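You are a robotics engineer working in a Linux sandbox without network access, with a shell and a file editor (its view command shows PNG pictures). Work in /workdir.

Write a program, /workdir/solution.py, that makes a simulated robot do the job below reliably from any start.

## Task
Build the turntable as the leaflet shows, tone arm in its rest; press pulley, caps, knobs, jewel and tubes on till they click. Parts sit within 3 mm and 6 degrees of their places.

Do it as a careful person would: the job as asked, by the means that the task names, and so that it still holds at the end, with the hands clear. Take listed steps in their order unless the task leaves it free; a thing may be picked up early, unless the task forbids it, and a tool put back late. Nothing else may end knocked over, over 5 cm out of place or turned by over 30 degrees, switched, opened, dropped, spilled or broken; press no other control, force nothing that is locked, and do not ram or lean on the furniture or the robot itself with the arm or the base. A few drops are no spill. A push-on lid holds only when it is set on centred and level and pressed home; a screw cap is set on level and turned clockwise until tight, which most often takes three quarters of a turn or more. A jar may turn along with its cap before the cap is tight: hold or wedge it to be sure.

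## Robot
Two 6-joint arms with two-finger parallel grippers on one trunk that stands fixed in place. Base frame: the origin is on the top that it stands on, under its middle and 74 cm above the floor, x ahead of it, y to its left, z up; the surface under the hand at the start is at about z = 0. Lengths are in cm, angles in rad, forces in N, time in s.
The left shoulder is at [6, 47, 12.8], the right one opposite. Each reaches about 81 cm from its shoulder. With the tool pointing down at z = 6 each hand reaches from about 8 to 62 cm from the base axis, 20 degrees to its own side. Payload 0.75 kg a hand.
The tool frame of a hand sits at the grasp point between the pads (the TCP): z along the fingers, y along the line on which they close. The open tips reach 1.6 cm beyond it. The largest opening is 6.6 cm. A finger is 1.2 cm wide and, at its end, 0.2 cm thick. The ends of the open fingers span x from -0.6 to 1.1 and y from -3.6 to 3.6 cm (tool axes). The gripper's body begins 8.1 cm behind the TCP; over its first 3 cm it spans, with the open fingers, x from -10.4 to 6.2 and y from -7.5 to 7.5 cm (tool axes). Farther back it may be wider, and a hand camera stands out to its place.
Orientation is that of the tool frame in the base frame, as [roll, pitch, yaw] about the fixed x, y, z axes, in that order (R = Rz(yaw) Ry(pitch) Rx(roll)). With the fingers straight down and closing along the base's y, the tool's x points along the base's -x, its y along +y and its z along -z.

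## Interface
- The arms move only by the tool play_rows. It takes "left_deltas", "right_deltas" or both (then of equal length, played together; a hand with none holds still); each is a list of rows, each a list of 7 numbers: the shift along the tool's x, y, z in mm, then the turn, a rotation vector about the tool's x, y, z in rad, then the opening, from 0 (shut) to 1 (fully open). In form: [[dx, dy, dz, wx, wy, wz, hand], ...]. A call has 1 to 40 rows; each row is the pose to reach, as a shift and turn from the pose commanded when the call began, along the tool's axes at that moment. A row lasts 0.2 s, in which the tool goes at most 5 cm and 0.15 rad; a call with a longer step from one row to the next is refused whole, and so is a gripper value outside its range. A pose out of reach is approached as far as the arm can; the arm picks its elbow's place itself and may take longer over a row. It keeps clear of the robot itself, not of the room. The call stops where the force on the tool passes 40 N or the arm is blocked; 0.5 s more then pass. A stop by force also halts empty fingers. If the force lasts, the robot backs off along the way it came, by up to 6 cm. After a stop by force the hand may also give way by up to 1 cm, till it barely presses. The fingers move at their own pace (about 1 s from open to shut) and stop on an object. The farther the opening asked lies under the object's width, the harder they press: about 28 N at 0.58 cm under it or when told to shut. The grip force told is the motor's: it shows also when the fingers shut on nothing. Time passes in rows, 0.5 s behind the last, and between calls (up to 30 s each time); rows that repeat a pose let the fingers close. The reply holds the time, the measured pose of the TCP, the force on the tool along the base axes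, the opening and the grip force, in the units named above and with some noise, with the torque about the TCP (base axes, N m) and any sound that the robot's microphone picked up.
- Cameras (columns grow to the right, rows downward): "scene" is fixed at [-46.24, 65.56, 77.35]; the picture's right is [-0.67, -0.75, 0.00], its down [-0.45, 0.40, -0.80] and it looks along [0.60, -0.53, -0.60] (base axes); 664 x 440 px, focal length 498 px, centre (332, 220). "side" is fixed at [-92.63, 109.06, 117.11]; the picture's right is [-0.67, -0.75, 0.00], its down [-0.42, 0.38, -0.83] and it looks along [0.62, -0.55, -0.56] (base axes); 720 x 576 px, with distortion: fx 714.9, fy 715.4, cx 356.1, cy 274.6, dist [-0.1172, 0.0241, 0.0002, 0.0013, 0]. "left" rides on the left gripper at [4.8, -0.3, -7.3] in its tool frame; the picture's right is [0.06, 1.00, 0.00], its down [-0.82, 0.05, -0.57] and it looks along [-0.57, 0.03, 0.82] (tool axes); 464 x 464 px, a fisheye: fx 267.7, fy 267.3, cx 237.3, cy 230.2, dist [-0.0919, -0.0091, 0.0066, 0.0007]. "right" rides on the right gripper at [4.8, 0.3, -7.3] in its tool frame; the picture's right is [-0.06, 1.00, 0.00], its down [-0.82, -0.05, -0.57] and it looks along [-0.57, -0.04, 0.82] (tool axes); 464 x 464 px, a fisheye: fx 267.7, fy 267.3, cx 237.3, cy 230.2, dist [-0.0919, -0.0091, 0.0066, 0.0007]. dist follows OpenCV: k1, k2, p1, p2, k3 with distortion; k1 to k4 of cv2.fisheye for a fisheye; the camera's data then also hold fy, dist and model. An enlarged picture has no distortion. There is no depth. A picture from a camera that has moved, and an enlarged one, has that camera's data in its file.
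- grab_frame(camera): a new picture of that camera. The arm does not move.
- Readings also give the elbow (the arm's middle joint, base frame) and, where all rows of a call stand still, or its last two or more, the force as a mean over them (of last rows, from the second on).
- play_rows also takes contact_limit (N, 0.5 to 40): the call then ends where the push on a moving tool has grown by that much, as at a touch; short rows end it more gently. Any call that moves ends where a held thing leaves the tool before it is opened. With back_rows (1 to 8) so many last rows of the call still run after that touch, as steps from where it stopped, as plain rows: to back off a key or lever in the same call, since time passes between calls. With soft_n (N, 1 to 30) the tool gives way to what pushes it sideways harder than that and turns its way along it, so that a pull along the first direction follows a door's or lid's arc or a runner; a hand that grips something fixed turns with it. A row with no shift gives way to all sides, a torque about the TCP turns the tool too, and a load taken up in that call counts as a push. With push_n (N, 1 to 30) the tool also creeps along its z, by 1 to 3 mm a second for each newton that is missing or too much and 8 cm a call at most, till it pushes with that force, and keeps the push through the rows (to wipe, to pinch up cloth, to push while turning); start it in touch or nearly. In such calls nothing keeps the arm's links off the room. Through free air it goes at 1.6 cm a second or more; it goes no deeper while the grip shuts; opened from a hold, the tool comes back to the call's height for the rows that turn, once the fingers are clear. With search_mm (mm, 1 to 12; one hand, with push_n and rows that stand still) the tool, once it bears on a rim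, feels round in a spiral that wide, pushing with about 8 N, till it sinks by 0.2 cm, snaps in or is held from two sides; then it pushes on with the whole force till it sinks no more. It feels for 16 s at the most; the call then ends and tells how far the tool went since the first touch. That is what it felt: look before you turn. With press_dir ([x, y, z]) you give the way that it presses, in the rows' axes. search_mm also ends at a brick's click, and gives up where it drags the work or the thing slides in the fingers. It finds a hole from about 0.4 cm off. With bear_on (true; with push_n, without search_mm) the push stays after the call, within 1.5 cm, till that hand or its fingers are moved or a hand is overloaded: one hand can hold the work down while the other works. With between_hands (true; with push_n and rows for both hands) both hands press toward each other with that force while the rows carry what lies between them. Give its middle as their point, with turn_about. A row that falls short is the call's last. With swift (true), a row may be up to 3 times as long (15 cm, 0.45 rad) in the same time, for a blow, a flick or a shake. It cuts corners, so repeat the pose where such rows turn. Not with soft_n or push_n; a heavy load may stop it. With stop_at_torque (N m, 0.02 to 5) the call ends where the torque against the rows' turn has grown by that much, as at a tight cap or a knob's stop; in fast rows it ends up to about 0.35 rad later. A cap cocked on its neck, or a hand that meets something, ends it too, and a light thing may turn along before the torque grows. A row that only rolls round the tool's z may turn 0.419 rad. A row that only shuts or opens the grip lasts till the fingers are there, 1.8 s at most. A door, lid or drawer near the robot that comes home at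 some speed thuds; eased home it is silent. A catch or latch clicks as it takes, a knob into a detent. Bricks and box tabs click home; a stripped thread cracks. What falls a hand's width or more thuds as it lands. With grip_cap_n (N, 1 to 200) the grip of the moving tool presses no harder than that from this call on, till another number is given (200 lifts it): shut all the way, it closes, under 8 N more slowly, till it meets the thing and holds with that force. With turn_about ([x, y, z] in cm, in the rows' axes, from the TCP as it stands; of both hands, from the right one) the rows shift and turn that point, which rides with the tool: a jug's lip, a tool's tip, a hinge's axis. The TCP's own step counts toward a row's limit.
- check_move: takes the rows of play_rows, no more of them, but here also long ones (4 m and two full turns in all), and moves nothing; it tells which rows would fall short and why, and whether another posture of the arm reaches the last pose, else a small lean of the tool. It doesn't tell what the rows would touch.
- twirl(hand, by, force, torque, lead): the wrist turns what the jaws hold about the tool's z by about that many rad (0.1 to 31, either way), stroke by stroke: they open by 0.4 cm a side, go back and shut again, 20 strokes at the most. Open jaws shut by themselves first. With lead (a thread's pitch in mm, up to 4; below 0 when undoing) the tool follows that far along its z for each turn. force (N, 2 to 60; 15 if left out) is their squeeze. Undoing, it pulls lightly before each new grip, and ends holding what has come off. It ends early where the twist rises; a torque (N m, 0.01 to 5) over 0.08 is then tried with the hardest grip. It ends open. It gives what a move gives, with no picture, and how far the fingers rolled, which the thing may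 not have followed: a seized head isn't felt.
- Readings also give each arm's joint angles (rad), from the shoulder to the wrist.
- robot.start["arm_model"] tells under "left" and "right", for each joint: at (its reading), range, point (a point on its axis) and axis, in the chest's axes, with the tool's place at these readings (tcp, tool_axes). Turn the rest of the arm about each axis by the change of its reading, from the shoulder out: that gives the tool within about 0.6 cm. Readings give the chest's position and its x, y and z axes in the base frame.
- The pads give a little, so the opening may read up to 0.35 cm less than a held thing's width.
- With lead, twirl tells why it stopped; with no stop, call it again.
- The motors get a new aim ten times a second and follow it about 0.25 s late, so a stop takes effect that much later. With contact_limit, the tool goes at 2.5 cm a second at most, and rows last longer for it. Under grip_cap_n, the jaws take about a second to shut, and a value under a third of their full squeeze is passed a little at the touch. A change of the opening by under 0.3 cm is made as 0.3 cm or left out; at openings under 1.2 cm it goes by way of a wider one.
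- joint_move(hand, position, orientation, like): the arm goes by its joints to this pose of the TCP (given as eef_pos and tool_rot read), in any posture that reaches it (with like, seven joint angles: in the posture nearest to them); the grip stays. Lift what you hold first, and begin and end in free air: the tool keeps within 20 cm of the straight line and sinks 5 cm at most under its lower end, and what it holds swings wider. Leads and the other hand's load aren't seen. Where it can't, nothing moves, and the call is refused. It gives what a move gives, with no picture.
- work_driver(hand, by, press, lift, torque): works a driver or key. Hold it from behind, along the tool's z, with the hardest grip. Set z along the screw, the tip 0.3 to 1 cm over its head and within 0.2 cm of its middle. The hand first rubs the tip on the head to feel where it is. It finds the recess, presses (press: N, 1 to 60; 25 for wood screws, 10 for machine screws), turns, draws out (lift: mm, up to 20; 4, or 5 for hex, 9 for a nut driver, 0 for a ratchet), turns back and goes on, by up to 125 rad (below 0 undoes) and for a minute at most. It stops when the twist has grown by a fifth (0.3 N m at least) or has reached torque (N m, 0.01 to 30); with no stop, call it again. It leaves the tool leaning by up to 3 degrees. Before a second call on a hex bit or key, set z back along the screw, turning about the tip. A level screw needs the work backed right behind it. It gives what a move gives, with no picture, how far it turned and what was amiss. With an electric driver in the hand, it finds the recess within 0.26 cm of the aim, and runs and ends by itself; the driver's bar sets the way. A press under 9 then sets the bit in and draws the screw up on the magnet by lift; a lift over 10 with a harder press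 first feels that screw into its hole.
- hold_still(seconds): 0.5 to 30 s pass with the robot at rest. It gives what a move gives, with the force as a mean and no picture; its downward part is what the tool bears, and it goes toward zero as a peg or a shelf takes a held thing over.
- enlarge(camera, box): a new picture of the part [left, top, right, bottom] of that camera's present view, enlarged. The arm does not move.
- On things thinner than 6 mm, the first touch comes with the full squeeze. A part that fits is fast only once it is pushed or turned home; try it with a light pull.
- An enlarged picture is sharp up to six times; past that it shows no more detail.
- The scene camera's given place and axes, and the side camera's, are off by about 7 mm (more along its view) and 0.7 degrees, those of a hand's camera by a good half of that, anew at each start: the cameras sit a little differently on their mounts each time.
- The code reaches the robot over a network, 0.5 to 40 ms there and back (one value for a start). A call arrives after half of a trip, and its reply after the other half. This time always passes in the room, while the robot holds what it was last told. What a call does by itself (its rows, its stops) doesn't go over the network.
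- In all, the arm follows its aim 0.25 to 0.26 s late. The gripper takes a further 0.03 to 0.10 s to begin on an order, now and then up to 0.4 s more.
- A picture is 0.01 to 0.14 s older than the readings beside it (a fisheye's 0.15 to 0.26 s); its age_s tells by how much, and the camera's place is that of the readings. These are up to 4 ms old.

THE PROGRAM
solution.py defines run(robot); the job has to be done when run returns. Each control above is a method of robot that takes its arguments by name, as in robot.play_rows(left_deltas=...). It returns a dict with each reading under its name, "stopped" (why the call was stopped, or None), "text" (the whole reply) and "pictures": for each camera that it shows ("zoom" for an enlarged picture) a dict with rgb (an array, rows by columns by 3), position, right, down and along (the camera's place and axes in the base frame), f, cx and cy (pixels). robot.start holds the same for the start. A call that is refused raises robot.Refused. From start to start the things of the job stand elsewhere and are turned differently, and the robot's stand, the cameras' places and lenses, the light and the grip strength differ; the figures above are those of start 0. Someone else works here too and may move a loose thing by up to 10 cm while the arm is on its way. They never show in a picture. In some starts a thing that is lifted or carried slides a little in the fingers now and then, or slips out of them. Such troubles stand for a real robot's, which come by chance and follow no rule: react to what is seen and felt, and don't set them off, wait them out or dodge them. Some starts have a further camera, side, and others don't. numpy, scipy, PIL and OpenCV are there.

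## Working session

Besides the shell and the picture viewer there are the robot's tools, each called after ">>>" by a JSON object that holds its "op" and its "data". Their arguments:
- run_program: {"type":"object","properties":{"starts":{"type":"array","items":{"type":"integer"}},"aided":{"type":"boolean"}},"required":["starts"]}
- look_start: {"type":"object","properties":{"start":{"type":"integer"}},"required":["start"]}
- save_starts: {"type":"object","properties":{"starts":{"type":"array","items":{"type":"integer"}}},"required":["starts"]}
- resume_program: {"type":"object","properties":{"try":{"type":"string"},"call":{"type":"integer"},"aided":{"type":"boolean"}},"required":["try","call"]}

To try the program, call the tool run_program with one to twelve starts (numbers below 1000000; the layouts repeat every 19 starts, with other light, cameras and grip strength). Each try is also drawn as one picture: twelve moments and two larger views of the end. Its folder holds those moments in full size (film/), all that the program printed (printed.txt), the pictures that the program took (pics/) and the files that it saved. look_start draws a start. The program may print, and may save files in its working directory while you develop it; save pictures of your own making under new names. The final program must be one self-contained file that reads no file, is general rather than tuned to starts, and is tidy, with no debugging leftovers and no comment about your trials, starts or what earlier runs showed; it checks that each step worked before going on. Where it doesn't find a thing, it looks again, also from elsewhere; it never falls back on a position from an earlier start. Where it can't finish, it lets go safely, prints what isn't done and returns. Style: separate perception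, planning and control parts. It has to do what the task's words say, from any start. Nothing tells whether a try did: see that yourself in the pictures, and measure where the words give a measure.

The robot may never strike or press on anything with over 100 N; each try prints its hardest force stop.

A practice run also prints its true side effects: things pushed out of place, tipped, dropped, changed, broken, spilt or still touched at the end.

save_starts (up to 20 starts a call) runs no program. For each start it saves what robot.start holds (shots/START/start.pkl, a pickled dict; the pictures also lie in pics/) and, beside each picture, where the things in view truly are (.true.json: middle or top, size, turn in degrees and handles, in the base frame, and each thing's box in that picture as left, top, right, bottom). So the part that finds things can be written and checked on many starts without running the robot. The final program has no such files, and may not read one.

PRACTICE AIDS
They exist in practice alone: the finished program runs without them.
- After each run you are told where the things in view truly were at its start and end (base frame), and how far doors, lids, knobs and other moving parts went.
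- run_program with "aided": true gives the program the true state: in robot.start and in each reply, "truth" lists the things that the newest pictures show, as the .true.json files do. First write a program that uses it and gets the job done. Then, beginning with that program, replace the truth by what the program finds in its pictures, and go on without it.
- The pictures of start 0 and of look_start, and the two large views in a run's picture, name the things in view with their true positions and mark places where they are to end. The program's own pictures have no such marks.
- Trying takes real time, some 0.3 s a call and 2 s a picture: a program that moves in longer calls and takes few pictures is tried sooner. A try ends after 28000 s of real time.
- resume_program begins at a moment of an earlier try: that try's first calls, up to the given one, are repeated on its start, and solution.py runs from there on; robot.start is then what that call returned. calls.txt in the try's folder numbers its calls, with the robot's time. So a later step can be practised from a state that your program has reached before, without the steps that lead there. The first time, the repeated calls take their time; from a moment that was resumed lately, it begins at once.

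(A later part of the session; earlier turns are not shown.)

```bash
cd /workdir; cat src/00_head.py src/10_geometry.py src/15_kit.py
```

```text
import functools
import itertools
import math
from dataclasses import dataclass, field

import cv2
import numpy as np
from scipy.optimize import least_squares, linear_sum_assignment
from scipy.spatial import ConvexHull
from scipy.spatial.transform import Rotation

# =============================================================================
# Geometry: poses, and the two kinds of solid that everything is described with
# =============================================================================

UP = np.array([0.0, 0.0, 1.0])


def rot(vector):
    return Rotation.from_rotvec(vector).as_matrix()


def rotvec(matrix):
    return Rotation.from_matrix(matrix).as_rotvec()


def rot_y(angle):
    c, s = math.cos(angle), math.sin(angle)
    return np.array([[c, 0.0, s], [0.0, 1.0, 0.0], [-s, 0.0, c]])


def rot_z(angle):
    c, s = math.cos(angle), math.sin(angle)
    return np.array([[c, -s, 0.0], [s, c, 0.0], [0.0, 0.0, 1.0]])


def pose(position=(0.0, 0.0, 0.0), rotation=None):
    T = np.eye(4)
    T[:3, 3] = position
    if rotation is not None:
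        T[:3, :3] = rotation
    return T


def inverse(T):
    return pose(-T[:3, :3].T @ T[:3, 3], T[:3, :3].T)


def apply(T, points):
    return np.asarray(points, float) @ T[:3, :3].T + T[:3, 3]


def shifted(T, shift):
    return pose(T[:3, 3] + shift, T[:3, :3])


def nudged(T, step):
    """T shifted by step[:3] and turned about its own origin by step[3:], both in the outer axes."""
    return pose(T[:3, 3] + step[:3], rot(step[3:]) @ T[:3, :3])


def difference(T, origin):
    """The step that nudges `origin` into T."""
    return np.concatenate([T[:3, 3] - origin[:3, 3], rotvec(T[:3, :3] @ origin[:3, :3].T)])


def unit(vector):
    return vector / (np.linalg.norm(vector, axis=-1, keepdims=True) + 1e-12)


def wrap(angle):
    return (angle + math.pi) % (2 * math.pi) - math.pi


def yaw_of(T):
    return math.atan2(T[1, 0], T[0, 0])


def turn_between(a, b):
    """The shortest rotation that takes direction a to direction b."""
    axis = np.cross(a, b)
    return rot(unit(axis) * math.atan2(np.linalg.norm(axis), np.dot(a, b)))


def sample_line(a, b, spacing):
    count = max(2, int(np.linalg.norm(b - a) / spacing))
    share = (np.arange(count)[:, None] + 0.5) / count
    return a + share * (b - a), np.tile(unit(b - a), (count, 1))


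def sample_circle(radius, z, spacing):
    count = max(10, int(2 * math.pi * radius / spacing))
    angle = np.arange(count) * 2 * math.pi / count
    c, s = np.cos(angle), np.sin(angle)
    return np.stack([radius * c, radius * s, np.full(count, z)], 1), np.stack([-s, c, 0 * s], 1)


class Lathe:
    """A turned solid. `profile` runs up its outside as (radius, height).

    `rings` are the circles that show on it, if other than the profile's corners.
    """

    def __init__(self, profile, rings=None, at=None):
        self.profile = np.array(profile, float)
        self.rings = list(profile if rings is None else rings)
        self.at = np.eye(4) if at is None else at
        self.radius = self.profile[:, 0].max()
        self.foot, self.top = self.profile[0, 1], self.profile[-1, 1]
        self.cones = [(a, b) for a, b in zip(self.profile, self.profile[1:]) if b[1] > a[1]]
        self.centre = apply(self.at, [0, 0, (self.foot + self.top) / 2])
        self.extent = math.hypot(self.radius, (self.top - self.foot) / 2)

    def moved(self, T):
        return Lathe(self.profile, self.rings, T @ self.at)

    def edges(self, eye, spacing):
        """Points and tangents along all creases and along the outline as seen from `eye`."""
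        eye = apply(inverse(self.at), eye)
        pieces = [(np.zeros((0, 3)),) * 2] + [sample_circle(r, z, spacing) for r, z in self.rings]
        away, bearing = math.hypot(eye[0], eye[1]), math.atan2(eye[1], eye[0])
        for (r0, z0), (r1, z1) in self.cones:
            level = r0 + (r1 - r0) * (eye[2] - z0) / (z1 - z0)
            if abs(level) < away and math.hypot(r1 - r0, z1 - z0) > 2 * spacing:
                for angle in bearing + np.array([-1, 1]) * math.acos(level / away):
                    out = np.array([math.cos(angle), math.sin(angle), 0.0])
                    pieces.append(sample_line(out * r0 + UP * z0, out * r1 + UP * z1, spacing))
        points, tangents = map(np.concatenate, zip(*pieces))
        return apply(self.at, points), tangents @ self.at[:3, :3].T

    def hides(self, eye, points, skin=0.012):
        """For each point, whether this solid lies between it and the eye."""
        back = inverse(self.at)
        p = apply(back, points)
        d = apply(back, eye) - p
        dz = np.where(np.abs(d[:, 2]) < 1e-9, 1e-9, d[:, 2])
        hidden = np.zeros(len(p), bool)
        for (r0, z0), (r1, z1) in self.cones:
            ta, tb = (z0 + skin / 4 - p[:, 2]) / dz, (z1 - skin / 4 - p[:, 2]) / dz
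            lo, hi = np.maximum(np.minimum(ta, tb), 0.0), np.minimum(np.maximum(ta, tb), 1.0)
            slope = (r1 - r0) / (z1 - z0)
            r, dr = r0 - skin + slope * (p[:, 2] - z0), slope * dz
            a = d[:, 0] ** 2 + d[:, 1] ** 2 - dr ** 2
            b = p[:, 0] * d[:, 0] + p[:, 1] * d[:, 1] - r * dr
            c = p[:, 0] ** 2 + p[:, 1] ** 2 - r ** 2
            for t in (lo, hi, np.clip(-b / np.maximum(a, 1e-9), lo, hi)):
                hidden |= (lo < hi) & ((a * t + 2 * b) * t + c < 0)
        return hidden

    def distance(self, points):
        """Signed distance from the solid, taken as a stack of cylinders."""
        p = apply(inverse(self.at), points)
        radial = np.hypot(p[..., 0], p[..., 1])
        nearest = np.inf
        for (r0, z0), (r1, z1) in self.cones:
            out, off = radial - max(r0, r1), np.maximum(z0 - p[..., 2], p[..., 2] - z1)
            gap = np.hypot(np.maximum(out, 0), np.maximum(off, 0)) + np.minimum(np.maximum(out, off), 0)
            nearest = np.minimum(nearest, gap)
        return nearest

    def surface(self, spacing):
        """Points spread over the side and the ends."""
        heights = np.linspace(self.foot, self.top, int((self.top - self.foot) / spacing) + 2)
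        circles = [(np.interp(z, self.profile[:, 1], self.profile[:, 0]), z) for z in heights]
        circles += [(r, self.foot) for r in np.arange(0, self.profile[0, 0], spacing)]
        return apply(self.at, np.concatenate([sample_circle(r, z, spacing)[0] for r, z in circles]))


class Block:
    """A convex solid with the given corners. `creases`, if given, pairs the corners of the edges that show."""

    def __init__(self, corners, creases=None):
        self.corners = np.array(corners, float)
        hull = ConvexHull(self.corners)
        self.planes = hull.equations[np.unique(hull.equations.round(6), axis=0, return_index=True)[1]]
        self.creases = creases or [np.delete(simplex, k) for i, simplex in enumerate(hull.simplices)
                                   for k, j in enumerate(hull.neighbors[i])
                                   if i < j and hull.equations[i, :3] @ hull.equations[j, :3] < 0.97]
        self.centre = (self.corners.min(0) + self.corners.max(0)) / 2
        self.extent = np.linalg.norm(self.corners - self.centre, axis=1).max()

    def moved(self, T):
        return Block(apply(T, self.corners), self.creases)

    def edges(self, eye, spacing):
        pieces = [sample_line(self.corners[i], self.corners[j], spacing) for i, j in self.creases]
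        return tuple(map(np.concatenate, zip(*pieces)))

    def hides(self, eye, points, skin=0.012):
        height = points @ self.planes[:, :3].T + self.planes[:, 3] + skin
        rate = (eye - points) @ self.planes[:, :3].T
        t = -height / np.where(np.abs(rate) < 1e-9, 1e-9, rate)
        return np.where(rate <= -1e-9, t, 0.0).max(1).clip(0) < np.where(rate > -1e-9, t, 1.0).min(1).clip(None, 1)

    def distance(self, points):
        """Signed distance from the farthest face plane: never more than the true distance."""
        return (points @ self.planes[:, :3].T + self.planes[:, 3]).max(-1)

    def surface(self, spacing):
        low, high = self.corners.min(0), self.corners.max(0)
        axes = [np.linspace(a, b, int((b - a) / spacing) + 2) for a, b in zip(low, high)]
        grid = np.stack(np.meshgrid(*axes), -1).reshape(-1, 3)
        depth = self.distance(grid)
        return np.concatenate([self.corners, self.edges(None, spacing)[0], grid[(depth < 1e-6) & (depth > -spacing / 2)]])


def box(x, y, z):
    return Block(list(itertools.product(x, y, z)))


def post(x, y, profile, rings=None):
    return Lathe(profile, rings, pose((x, y, 0.0)))


def rod(start, end, radius):
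    along = np.subtract(end, start)
    return Lathe([(radius, 0.0), (radius, np.linalg.norm(along))], [], pose(start, turn_between(UP, unit(along))))


def hidden_by(solids, eye, points):
    """For each point, whether any of the solids hides it from the eye."""
    hidden = np.zeros(len(points), bool)
    rays = unit(points - eye)
    for solid in solids:
        to_centre = solid.centre - eye
        near = ~hidden & (to_centre @ to_centre - (rays @ to_centre) ** 2 < solid.extent ** 2)
        if near.any():
            hidden[near] = solid.hides(eye, points[near])
    return hidden


def visible_edges(solids, eye, spacing):
    points, tangents = map(np.concatenate, zip(*[solid.edges(eye, spacing) for solid in solids]))
    seen = ~hidden_by(solids, eye, points)
    return points[seen], tangents[seen]


# =============================================================================
# The kit: shapes of the plinth and the parts (cm), and the leaflet's steps
# =============================================================================

DECK_HEIGHT = 4.6     # the plinth's frame lies in the middle of its deck


def pin(x, y, radius, foot, top):
    tip = max(radius - 0.12, radius * 2 / 3)
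    return post(x, y, [(radius, foot), (radius, top - 0.22), (tip, top)], [(radius, foot), (tip, top)])


def socket(x, y, outer, inner, height):
    return post(x, y, [(outer, 0.0), (outer, height - 0.13)], [(outer, 0.0), (outer, height), (inner, height - 0.12)])


def knob_shaft(x, y):
    corners = [(x + 0.605 * math.sin(k * math.pi / 3), y + 0.605 * math.cos(k * math.pi / 3), z)
               for k in range(6) for z in (0.0, 0.21)]
    return [Block(corners), pin(x, y, 0.3, 0.21, 1.2)]


WELL, IDLER_PIN, SPINDLE = (-12.82, 0.5), (-11.14, 2.45), (-7.0, 0.5)
LAMP, CAPACITOR_RING, PILLAR_PIN, REST_PEG = (1.8, -9.0), (1.2, 8.8), (6.2, 5.5), (6.2, -3.5)
KNOB_SHAFTS = [(-14.9, -8.3), (13.8, -3.8), (13.8, -8.2)]
TUBE_SOCKETS = [(13.8, 8.5), (13.8, 4.6), (13.8, 0.7)]

PLINTH = [box((-17.0, 17.0), (-11.0, 11.0), (-3.72, 0.0)),
          post(*WELL, [(1.97, -0.1), (1.97, 0.02)], [(1.97, 0.025)]),
          post(*IDLER_PIN, [(0.5, 0.0), (0.5, 1.4)]), pin(*IDLER_PIN, 0.3, 1.4, 3.0),
          pin(*SPINDLE, 0.36, 0.0, 6.32),
          post(*LAMP, [(0.9, 0.0), (0.9, 0.23)], [(0.9, 0.23)]), pin(*LAMP, 0.4, 0.23, 1.03),
          socket(*CAPACITOR_RING, 1.325, 1.037, 1.0), pin(*PILLAR_PIN, 0.4, 0.0, 2.2),
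          Block([(REST_PEG[0] + i * x, REST_PEG[1] + j * y, z) for i in (-1, 1) for j in (-1, 1)
                 for x, y, z in ((0.3, 0.6, 0.0), (0.3, 0.6, 1.41), (0.176, 0.475, 1.62))]),
          *[solid for shaft in KNOB_SHAFTS for solid in knob_shaft(*shaft)],
          *[socket(*place, 1.428, 1.14, 0.7) for place in TUBE_SOCKETS]]


def wheel(radius, height, bore, *marks, chamfer=0.06):
    side = [(radius, chamfer), (radius, height - chamfer), (radius - chamfer, height)]
    return [Lathe([(radius - chamfer, 0.0), *side], side + [(r, height) for r in (bore, *marks)])]


def cap(radius, shoulder, crown, height, *marks):
    profile = [(radius, 0.0), (radius, shoulder), (crown, height)]
    return [Lathe(profile, profile + [(r, height) for r in marks])]


def band(colour, radius, height):
    """A circle of points where a part has this colour."""
    return colour, sample_circle(radius + 0.005, height + 0.005, 0.35)[0]


def stripe(colour, start, end):
    return colour, sample_line(np.array(start), np.array(end), 0.25)[0]


@dataclass(eq=False)
class Kind:
    """A kind of part. Its frame lies at its foot, z up along the axis by which it is fitted."""
    name: str
    solids: list
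    paint: list
    width: float        # across the place where it is held
    hold: tuple         # lowest and highest place on its axis for the fingertips
    turns: int = 0      # 0 if it is round, else how many ways round look the same


MOTOR = Kind("motor",
             [Lathe([(1.5, 0.0), (1.6, 0.1), (1.6, 3.3), (1.5, 3.4)], [(1.6, 0.1), (1.6, 3.3), (1.5, 3.4), (0.42, 3.42)]),
              pin(0, 0, 0.2, 3.4, 4.6)],
             [band("steel", 1.2, 3.4), band("steel", 0.7, 3.4), band("brass", 0.3, 3.42)], 3.2, (2.6, 2.9))
PULLEY = Kind("motor pulley", cap(0.75, 1.0, 0.45, 1.3),
              [band("brass", 0.25, 1.3), band("brass", 0.6, 1.15)], 1.5, (0.3, 0.6))
IDLER = Kind("idler wheel", wheel(1.74, 0.9, 0.435, 1.2),
             [band("steel", 0.8, 0.9), band("black", 1.46, 0.9)], 3.48, (0.25, 0.5))
BEARING = Kind("thrust bearing", wheel(1.1, 1.2, 0.495),
               [band("white", 0.77, 1.2), band("cream", 1.1, 0.7)], 2.2, (0.3, 0.7))
DRUM = Kind("drive drum", wheel(2.7, 2.5, 0.495, chamfer=0.1),
            [band("blue", 1.0, 2.5), band("blue", 2.2, 2.5)], 5.4, (1.2, 1.8))
IDLER_CAP = Kind("idler cap", cap(0.7, 0.75, 0.4, 1.05),
                 [band("red", 0.2, 1.05), band("red", 0.55, 0.9)], 1.4, (0.22, 0.45))
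JEWEL = Kind("lamp jewel", cap(0.8, 1.1, 0.5, 1.4),
             [band("green", 0.25, 1.4), band("green", 0.65, 1.25)], 1.6, (0.3, 0.7))
KNOB = Kind("knob", cap(1.16, 1.42, 0.86, 1.72, 0.7),
            [band("brass", 0.4, 1.75), band("cream", 1.0, 1.58), band("cream", 1.16, 0.9)], 2.3, (0.4, 1.0))
CAPACITOR = Kind("capacitor",
                 [Lathe([(0.9, 0.0), (1.0, 0.1), (1.0, 3.7), (0.9, 3.8)], [(1.0, 0.1), (0.9, 3.8), (0.7, 3.8)])],
                 [band("white", 0.4, 3.8), band("orange", 0.82, 3.8), band("orange", 1.0, 3.0), band("orange", 1.0, 2.0)],
                 2.0, (1.8, 2.8))
TUBE = Kind("tube",
            [Lathe([(1.0, 0.0), (1.1, 0.15), (1.1, 1.6), (1.06, 1.6), (1.06, 4.4), (0.76, 5.0), (0.3, 5.3)],
                   [(1.0, 0.0), (1.1, 1.6)])],
            [band("brown", 1.1, 0.5), band("brown", 1.1, 1.15), band("glass", 1.06, 2.4), band("glass", 1.06, 3.4)],
            2.12, (2.0, 3.4))
PLATTER = Kind("platter",
               [Lathe([(9.0, 0.0), (9.0, 2.4), (8.9, 2.5), (1.9, 2.5), (1.9, 3.72), (1.82, 3.8)],
                      [(9.0, 2.4), (8.73, 2.5), (1.9, 2.51), (1.9, 3.72), (0.495, 3.8)])],
               [band("cream", 1.2, 3.8), band("slate", 3.5, 2.5), band("slate", 8.0, 2.5)], 3.8, (2.8, 3.1))
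SPINDLE_CAP = Kind("spindle cap", cap(0.96, 1.05, 0.66, 1.35),
                   [band("black", 0.35, 1.35), band("black", 0.8, 1.2)], 1.92, (0.3, 0.7))
REST = Kind("arm rest",
            [box((-0.94, 0.94), (-1.2, 1.2), (0.0, 2.05)), box((-0.8, 0.8), (-0.56, 0.56), (2.05, 4.8)),
             *[Block([(side * x, y, z) for y in (-0.56, 0.56)
                      for x, z in ((0.5, 4.8), (0.8, 4.8), (0.8, 5.82), (0.5, 5.5))]) for side in (1, -1)]],
            [stripe("black", (x, y, 2.1), (x, y, 4.7)) for x, y in ((0.81, 0), (-0.81, 0), (0, 0.57), (0, -0.57))]
            + [stripe("black", (-0.6, y, z), (0.6, y, z)) for y, z in ((0.9, 2.06), (-0.9, 2.06), (0.0, 4.81))],
            1.6, (3.0, 4.0), turns=2)
PILLAR = Kind("arm pillar",
              [Lathe([(1.3, 0.0), (1.3, 2.4), (0.9, 3.0), (0.9, 3.98)], [(1.3, 0.05), (1.3, 2.4), (0.9, 3.98)]),
               pin(0, 0, 0.35, 3.98, 5.78)],
              [band("steel", 0.63, 3.98), band("steel", 0.08, 5.78)], 2.6, (1.0, 1.8))
TONE_ARM = Kind("tone arm",
                [Lathe([(1.07, 0.0), (1.07, 2.0)], [(1.07, 0.02), (1.07, 2.0), (0.48, 2.0)]),
                 box((-0.5, 0.5), (0.85, 4.3), (0.9, 1.6)), pin(0, 3.45, 0.3, 1.6, 3.05),
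                 rod((0, -1.0, 1.3), (0, -12.1, 1.3), 0.33), box((-0.86, 0.86), (-15.25, -12.1), (1.0, 1.6)),
                 box((-0.72, 0.72), (-14.95, -12.8), (0.0, 1.0))],
                [band("black", 0.78, 2.0), stripe("black", (0, 1.3, 1.61), (0, 2.8, 1.61)),
                 stripe("steel", (0, -2.0, 1.64), (0, -11.0, 1.64)), stripe("black", (0, -12.5, 1.61), (0, -15.0, 1.61))],
                2.14, (0.5, 1.1), turns=1)
COUNTERWEIGHT = Kind("counterweight", wheel(1.25, 1.3, 0.435),
                     [band("steel", 0.8, 1.3), band("mirror", 1.25, 0.6)], 2.5, (0.3, 0.8))


@dataclass(eq=False)
class Seat:
    """Where a part belongs, in the plinth's frame."""
    kind: Kind
    place: tuple
    height: float       # of the part's foot once it is home
    mouth: float        # of the part's foot when it first meets its pin or socket
    clicks: bool = False

    @property
    def pose(self):
        return pose((*self.place, self.height))


STEPS = [Seat(MOTOR, WELL, -2.4, 0.0),
         Seat(PULLEY, WELL, 1.3, 2.2, clicks=True),
         Seat(IDLER, IDLER_PIN, 1.4, 3.0), Seat(BEARING, SPINDLE, 0.0, 6.32),
         Seat(DRUM, SPINDLE, 1.2, 6.32), Seat(IDLER_CAP, IDLER_PIN, 2.35, 3.0, clicks=True),
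         Seat(JEWEL, LAMP, 0.25, 1.03, clicks=True),
         *[Seat(KNOB, shaft, 0.25, 1.2, clicks=True) for shaft in KNOB_SHAFTS],
         Seat(CAPACITOR, CAPACITOR_RING, 0.0, 1.0),
         *[Seat(TUBE, place, 0.0, 0.7, clicks=True) for place in TUBE_SOCKETS],
         Seat(PLATTER, SPINDLE, 1.7, 4.3),
         Seat(SPINDLE_CAP, SPINDLE, 5.5, 6.32, clicks=True),
         Seat(REST, REST_PEG, 0.0, 1.62), Seat(PILLAR, PILLAR_PIN, 0.0, 2.2),
         Seat(TONE_ARM, PILLAR_PIN, 3.98, 5.78),
         Seat(COUNTERWEIGHT, (PILLAR_PIN[0], PILLAR_PIN[1] + 3.45), 5.58, 7.03)]
```

```bash
cd /workdir; cat src/18_arm.py src/20_hand.py src/30_picture.py src/35_calibration.py
```

```text
# =============================================================================
# The robot: kinematics of an arm, and the shape of a hand
# =============================================================================

SIDES = ("left", "right")
SHOULDER = {"left": np.array([6.0, 47.0, 12.8]), "right": np.array([6.0, -47.0, 12.8])}
UPPER_ARM, ELBOW_KINK = math.hypot(30.0, 5.955), math.atan2(5.955, 30.0)
FOREARM, WRIST_TO_TOOL = 30.0, 19.97

# Joints: waist, shoulder, elbow, forearm roll, wrist pitch, wrist roll. The limits leave room for calibration.
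JOINT_LOW = np.array([-2.9, -1.7, 0.42, -2.9, 0.2, -2.9])
JOINT_HIGH = np.array([2.9, 1.19, 2.9, 2.9, 2.14, 2.9])


def joint_frames(side, q):
    """The axis of each joint, a point on that axis, and the tool's pose."""
    waist = rot_z(q[0])
    elbow = SHOULDER[side] + waist @ rot_y(q[1] + ELBOW_KINK)[:, 2] * UPPER_ARM
    forearm = waist @ rot_y(q[1] + q[2]) @ rot_z(q[3])
    wrist = elbow + forearm[:, 2] * FOREARM
    tool = forearm @ rot_y(q[4]) @ rot_z(q[5])
    axes = np.array([UP, waist[:, 1], waist[:, 1], forearm[:, 2], forearm[:, 1], tool[:, 2]])
    points = np.array([SHOULDER[side], SHOULDER[side], elbow, wrist, wrist, wrist])
    return axes, points, pose(wrist + tool[:, 2] * WRIST_TO_TOOL, tool)


def tool_pose(side, q):
    return joint_frames(side, q)[2]


def joints_for(side, T):
    """The joint angles that give a tool pose; the arm is left stretched towards a pose that is too far."""
    wrist = T[:3, 3] - WRIST_TO_TOOL * T[:3, 2] - SHOULDER[side]
    waist, out = math.atan2(wrist[1], wrist[0]), math.hypot(wrist[0], wrist[1])
    cosine = min(max((wrist @ wrist - UPPER_ARM ** 2 - FOREARM ** 2) / (2 * UPPER_ARM * FOREARM), -1.0), 1.0)
    bend = math.acos(cosine)
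    lean = math.atan2(out, wrist[2]) - math.atan2(FOREARM * math.sin(bend), UPPER_ARM + FOREARM * cosine)
    M = (rot_z(waist) @ rot_y(lean + bend)).T @ T[:3, :3]
    return np.array([waist, lean - ELBOW_KINK, bend + ELBOW_KINK, math.atan2(M[1, 2], M[0, 2]),
                     math.acos(min(max(M[2, 2], -1.0), 1.0)), math.atan2(M[2, 1], -M[2, 0])])


def within_limits(q):
    return bool(np.all((q > JOINT_LOW) & (q < JOINT_HIGH)))


def gravity_load(side, q):
    """Roughly the torque (N m) that the arm's own weight puts on each joint."""
    axes, points, tool = joint_frames(side, q)
    shoulder, elbow, wrist = points[1:4]
    links = [(0.8, shoulder + 0.65 * (elbow - shoulder), 2), (0.9, (elbow + wrist) / 2, 3),
             (1.0, wrist + 8 * tool[:3, 2] - 0.5 * tool[:3, 0], 6)]
    load = np.zeros(6)
    for mass, centre, joints in links:
        lever = centre - points[:joints]
        load[:joints] += 0.0981 * mass * (axes[:joints, 1] * lever[:, 0] - axes[:joints, 0] * lever[:, 1])
    return load


def hand_down(position, heading, tilt=0.0):
    """A tool pose with the fingers down, the camera looking towards `heading`, and the tips swung that way."""
    return pose(position, rot_z(heading) @ rot_y(math.pi - tilt))


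def heading_to(side, point):
    return math.atan2(point[1] - SHOULDER[side][1], point[0] - SHOULDER[side][0])


# =============================================================================
# The hand's shape, in the tool frame
# =============================================================================

TIP_X, TIP_Z = 0.33, 1.6      # middle of the fingertips' ends
FULL_OPENING = 6.6

# Sections through one shut finger, from the tip back: (z, least x, most x, inner y, outer y).
FINGER_SECTIONS = [(TIP_Z, -0.19, 0.85, -0.01, 0.04), (-2.0, -1.5, 1.62, 0.355, 1.51),
                   (-4.8, -3.2, 3.5, 0.6, 2.8), (-7.3, -2.8, 3.0, 0.5, 2.8)]

HAND_BODY = [box((-3.4, 3.6), (-7.7, 7.7), (-9.9, -7.35)),       # rail
             box((-11.2, -3.0), (-2.5, 2.5), (-14.0, -9.0)),     # bracket
             box((-3.2, 3.2), (-3.5, 3.5), (-22.0, -9.9)),       # wrist
             box((3.0, 6.4), (-1.4, 1.4), (-9.6, -7.0))]         # camera


@functools.lru_cache(maxsize=64)
def fingers(opening):
    """The solids of both fingers; the first two are the tips, with the edges that the hand's camera sees."""
    solids = []
    for pair in zip(FINGER_SECTIONS, FINGER_SECTIONS[1:]):
        corners = np.array([(x, y + opening / 2, z) for z, x0, x1, y0, y1 in pair for y in (y0, y1) for x in (x0, x1)])
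        solids += [Block(corners * [1, side, 1], [(0, 1), (0, 4), (3, 7)]) for side in (1, -1)]
    return solids


# =============================================================================
# Perception: pictures, and fitting known shapes to their edges
# =============================================================================

class Picture:
    """One picture with its lens. Points are given in the camera's frame (right, down, along)."""

    def __init__(self, data):
        self.rgb = np.asarray(data["rgb"], np.float32)
        self.size = np.array(self.rgb.shape[1::-1])
        self.focal = np.array([data["f"], data.get("fy", data["f"])])
        self.centre = np.array([data["cx"], data["cy"]]) + PIXEL_ORIGIN
        self.fisheye = np.array(data["dist"]) if data.get("model") == "fisheye" else None
        self.smooth = cv2.GaussianBlur(self.rgb, (0, 0), 0.9)
        self._edge_maps = {}

    def project(self, points):
        if self.fisheye is None:
            return points[..., :2] / np.maximum(points[..., 2:], 1e-3) * self.focal + self.centre
        radial = np.linalg.norm(points[..., :2], axis=-1, keepdims=True) + 1e-12
        return points[..., :2] / radial * self.bend(np.arctan2(radial, points[..., 2:])) * self.focal + self.centre

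    def bend(self, angle):
        k, a = self.fisheye, angle * angle
        return angle * (1 + a * (k[0] + a * (k[1] + a * (k[2] + a * k[3]))))

    def rays(self, pixels):
        """Unit directions through the given pixels."""
        flat = (np.asarray(pixels, float) - self.centre) / self.focal
        if self.fisheye is None:
            return unit(np.concatenate([flat, np.ones_like(flat[..., :1])], -1))
        table = np.linspace(0, 1.6, 400)
        angle = np.interp(np.linalg.norm(flat, axis=-1, keepdims=True), self.bend(table), table)
        return np.concatenate([unit(flat) * np.sin(angle), np.cos(angle)], -1)

    def shows(self, points, margin=3.0):
        pixels = self.project(points)
        inside = np.all((pixels > margin) & (pixels < self.size - 1 - margin), -1) & (points[..., 2] > 0.5)
        if self.fisheye is not None:
            inside &= np.linalg.norm(pixels - self.centre, axis=-1) < FISHEYE_RADIUS - margin
        return inside

    def scale(self, point):
        """Pixels per cm at a point."""
        return self.focal[0] / (np.linalg.norm(point) if self.fisheye is not None else max(point[2], 1.0))

    def colours(self, pixels, image=None):
        """Colours at an array of pixels with two leading dimensions."""
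        return cv2.remap(self.smooth if image is None else image, np.asarray(pixels, np.float32), None,
                         cv2.INTER_LINEAR, borderMode=cv2.BORDER_REPLICATE)

    def trace(self, points, tangents):
        """Pixels of edge points, and the edges' normals in the picture."""
        pixels = self.project(points)
        along = unit(self.project(points + 1e-3 * tangents) - pixels)
        return pixels, np.stack([-along[..., 1], along[..., 0]], -1)

    def find_edges(self, pixels, normals, reach):
        """For each point, the offset along its normal of the likeliest edge, and that edge's clarity (0 to 1)."""
        steps = np.arange(-reach - 1.5, reach + 1.51, 0.5)
        across = pixels[:, None] + steps[:, None] * normals[:, None]
        aside = np.stack([normals[:, 1], -normals[:, 0]], 1)[:, None] * 1.5
        left, middle, right = (self.colours(across + side * aside) for side in (-1, 0, 1))
        profile = (left + middle + right) / 3
        slope = np.linalg.norm(profile[:, 2:] - profile[:, :-2], axis=2)
        askew = np.linalg.norm(right - left, axis=2)[:, 2:-2] / 3
        before, here, after = slope[:, :-2], slope[:, 1:-1], slope[:, 2:]
        strength = np.maximum(here - 1.5 * askew - EDGE_NOISE, 0) * ((here >= before) & (here > after))
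        clarity = strength / (strength + EDGE_HALF)
        best = np.argmax(clarity * np.exp(-0.8 * (steps[2:-2] / reach) ** 2), axis=1)
        before, here, after, clarity = (a[np.arange(len(best)), best] for a in (before, here, after, clarity))
        fine = 0.25 * (before - after) / np.minimum(before - 2 * here + after, -1e-6)
        return steps[2:-2][best] + np.clip(fine, -0.25, 0.25), clarity

    def edge_maps(self, slack):
        """For each of eight edge directions, how clearly such an edge lies within `slack` pixels of each pixel."""
        if slack not in self._edge_maps:
            gx, gy = (cv2.Sobel(self.smooth, cv2.CV_32F, *order, scale=1 / 8) for order in ((1, 0), (0, 1)))
            xx, xy, yy = (gx * gx).sum(2), (gx * gy).sum(2), (gy * gy).sum(2)
            maps = []
            for angle in np.arange(8) * math.pi / 8:
                c, s = math.cos(angle), math.sin(angle)
                across, along = (np.sqrt(np.maximum(a * a * xx + 2 * a * b * xy + b * b * yy, 0))
                                 for a, b in ((c, s), (-s, c)))
                strength = np.maximum(across - 1.5 * along - EDGE_NOISE, 0)
                clarity = cv2.dilate(strength / (strength + EDGE_HALF), np.ones((2 * slack + 1,) * 2))
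                maps.append(cv2.GaussianBlur(clarity, (0, 0), 0.5 + 0.5 * slack))
            self._edge_maps[slack] = maps
        return self._edge_maps[slack]


PIXEL_ORIGIN = -0.5
FISHEYE_RADIUS = 250.0
EDGE_NOISE, EDGE_HALF = 1.5, 5.0


def edges_in(picture, solids, T, screens=(), pitch=4.0, most=900):
    """The edge points and tangents of `solids` (in their own frame) that show when they stand at T.

    `screens` lists (solids, pose) of other things that may stand in the way.
    """
    eye = inverse(T)[:3, 3]
    nearest = min((apply(T, solid.centre) for solid in solids), key=np.linalg.norm)
    points, tangents = visible_edges(solids, eye, max(pitch / picture.scale(nearest), 0.02))
    keep = picture.shows(apply(T, points))
    points, tangents = points[keep], tangents[keep]
    for others, at in screens:
        keep = ~hidden_by(others, inverse(at)[:3, 3], apply(inverse(at) @ T, points))
        points, tangents = points[keep], tangents[keep]
    keep = np.unique(np.linspace(0, len(points) - 1, min(most, len(points))).astype(int))
    return points[keep], tangents[keep]


def sweep(picture, solids, T, reach, screens=(), slack=1):
    """Slide the outline of `solids` over the picture by up to `reach` pixels. Returns the best score and pose."""
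    points, tangents = edges_in(picture, solids, T, screens, most=300)
    if len(points) < 10:
        return 0.0, T
    points = apply(T, points)
    pixels, normals = picture.trace(points, tangents @ T[:3, :3].T)
    bins = np.round(np.arctan2(normals[:, 1], normals[:, 0]) * 8 / math.pi).astype(int) % 8
    maps, reach = picture.edge_maps(slack), int(reach)
    scores = np.zeros((2 * reach + 1,) * 2, np.float32)
    for (u, v), k in zip(np.round(pixels).astype(int) - reach, bins):
        window = maps[k][max(v, 0):v + 2 * reach + 1, max(u, 0):u + 2 * reach + 1]
        scores[max(-v, 0):, max(-u, 0):][:window.shape[0], :window.shape[1]] += window
    v, u = np.unravel_index(np.argmax(scores), scores.shape)
    middle = pixels.mean(0)
    turn = turn_between(*picture.rays([middle, middle + [u - reach, v - reach]]))
    return float(scores[v, u]) / len(points), pose(rotation=turn) @ T


@dataclass
class Fit:
    pose: np.ndarray          # of the thing, in the camera's frame
    information: np.ndarray   # what the edges alone tell about nudges of that pose
    support: float            # how clearly the expected edges were found, 0 to 1
    count: int                # edge points that were looked for


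def fit_edges(pictures, solids, start, prior, screens=(), reaches=(8, 5, 3, 2, 2), expected=None):
    """Move `solids` from pose `start` till their edges lie on those of the pictures (all from one viewpoint).

    `prior` is the information matrix that holds the pose near `expected`.
    """
    T, expected = start, start if expected is None else expected
    information, support, count = np.zeros((6, 6)), 0.0, 0
    for reach in reaches:
        found = []
        for picture in pictures:
            points, tangents = edges_in(picture, solids, T, screens)
            if len(points) > 5:
                pixels, normals = picture.trace(apply(T, points), tangents @ T[:3, :3].T)
                offsets, clarity = picture.find_edges(pixels, normals, reach)
                found.append((picture, points, normals, (pixels * normals).sum(1) + offsets, clarity))
        if not found:
            return Fit(T, np.zeros((6, 6)), 0.0, 0)

        def misses(at):
            return np.concatenate([(p.project(apply(at, points)) * normals).sum(1) - levels
                                   for p, points, normals, levels, _ in found])

        clarity = np.concatenate([entry[4] for entry in found])
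        miss = misses(T)
        slopes = np.stack([(misses(nudged(T, step)) - miss) / 1e-4 for step in 1e-4 * np.eye(6)], 1)
        pull, step = difference(expected, T), np.zeros(6)
        for width in (0.6 * reach, 0.4 * reach, 0.3 * reach, 0.25 * reach):
            weights = clarity ** 2 / (1 + ((miss + slopes @ step) / width) ** 2) ** 2 / (0.75 * reach) ** 2
            information = slopes.T @ (weights[:, None] * slopes)
            step = np.linalg.solve(information + prior, prior @ pull - slopes.T @ (weights * miss))
        T = nudged(T, step)
        support, count = float(np.mean(clarity * np.exp(-((miss + slopes @ step) / 1.2) ** 2))), len(miss)
    return Fit(T, information, support, count)


# =============================================================================
# Perception: calibrating the joints' zeros and the hand cameras on the plinth
# =============================================================================

def firmness(shift, turn):
    """The information matrix of a pose known within `shift` cm and `turn` degrees (one value or three each)."""
    return np.diag(np.concatenate([np.broadcast_to(shift, 3), np.radians(np.broadcast_to(turn, 3))]) ** -2.0)


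def in_axes(rotation, information):
    """An information matrix re-expressed in the frame where its own axes are the columns of `rotation`."""
    turn = np.kron(np.eye(2), rotation)
    return turn @ information @ turn.T


def camera_pose(data):
    axes = np.stack([data["right"], data["down"], data["along"]], 1)
    return pose(data["position"], Rotation.from_matrix(axes).as_matrix())


def read_pose(reply, side):
    return pose(reply[f"{side}_eef_pos"], Rotation.from_euler("xyz", reply[f"{side}_tool_rot"]).as_matrix())


class ArmModel:
    """What turns an arm's readings into true poses: the joints' zero errors and the camera's place on the hand."""

    def __init__(self, side, nominal_camera):
        self.side = side
        self.nominal_camera = nominal_camera
        self.set(np.zeros(12))

    def set(self, errors):
        self.errors = errors
        self.camera = nudged(self.nominal_camera, errors[6:])

    def true_joints(self, read):
        return read + self.errors[:6]

    def read_joints(self, true):
        return true - self.errors[:6]

    def camera_at(self, read):
        return tool_pose(self.side, self.true_joints(read)) @ self.camera


class Calibration:
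    """Fits both arms' errors, and the plinth's place, to sightings of the plinth and of the fingertips."""

    SPREAD = np.concatenate([np.radians([1.2, 0.7, 0.8, 2.5, 1.3, 3.5]), [0.35] * 3, np.radians([0.35] * 3)])

    def __init__(self, models):
        self.models = models
        self.plinth_sightings, self.finger_sightings = [], []

    @staticmethod
    def whitener(fit, play, pivot):
        """Scales a fit's miss to standard deviations, given `play` (cm, degrees) of the pose about `pivot`."""
        lever = np.eye(6)
        lever[:3, 3:] = np.cross(fit.pose[:3, 3] - pivot, np.eye(3))
        spread = 6 * np.linalg.inv(fit.information + firmness(20, 40)) + lever @ np.linalg.inv(firmness(*play)) @ lever.T
        return np.linalg.cholesky(np.linalg.inv(spread)).T

    def add_plinth(self, side, read, fit):
        tool = inverse(self.models[side].camera)[:3, 3]
        self.plinth_sightings.append((side, read, fit.pose, self.whitener(fit, (0.07, 0.15), tool)))

    def add_fingers(self, side, fit):
        self.finger_sightings.append((side, fit.pose, self.whitener(fit, (0.03, 0.1), fit.pose[:3, 3])))

    def solve(self, plinth):
        """Updates the arms' models and returns the plinth's pose."""
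        def unpack(x):
            for side, errors in zip(SIDES, x[4:].reshape(2, 12)):
                self.models[side].set(errors * self.SPREAD)
            return pose((x[0], x[1], DECK_HEIGHT + 0.1 * x[3]), rot_z(x[2]))

        def misses(x):
            at = unpack(x)
            seen = [scale @ difference(sighted, inverse(self.models[side].camera_at(read)) @ at)
                    for side, read, sighted, scale in self.plinth_sightings]
            held = [scale @ difference(sighted, inverse(self.models[side].camera))
                    for side, sighted, scale in self.finger_sightings]
            return np.concatenate([x[3:], *seen, *held])

        start = np.concatenate([plinth[:2, 3], [yaw_of(plinth), 0.0],
                                *[self.models[side].errors / self.SPREAD for side in SIDES]])
        return unpack(least_squares(misses, start, loss="soft_l1", f_scale=2.5, max_nfev=12).x)
```

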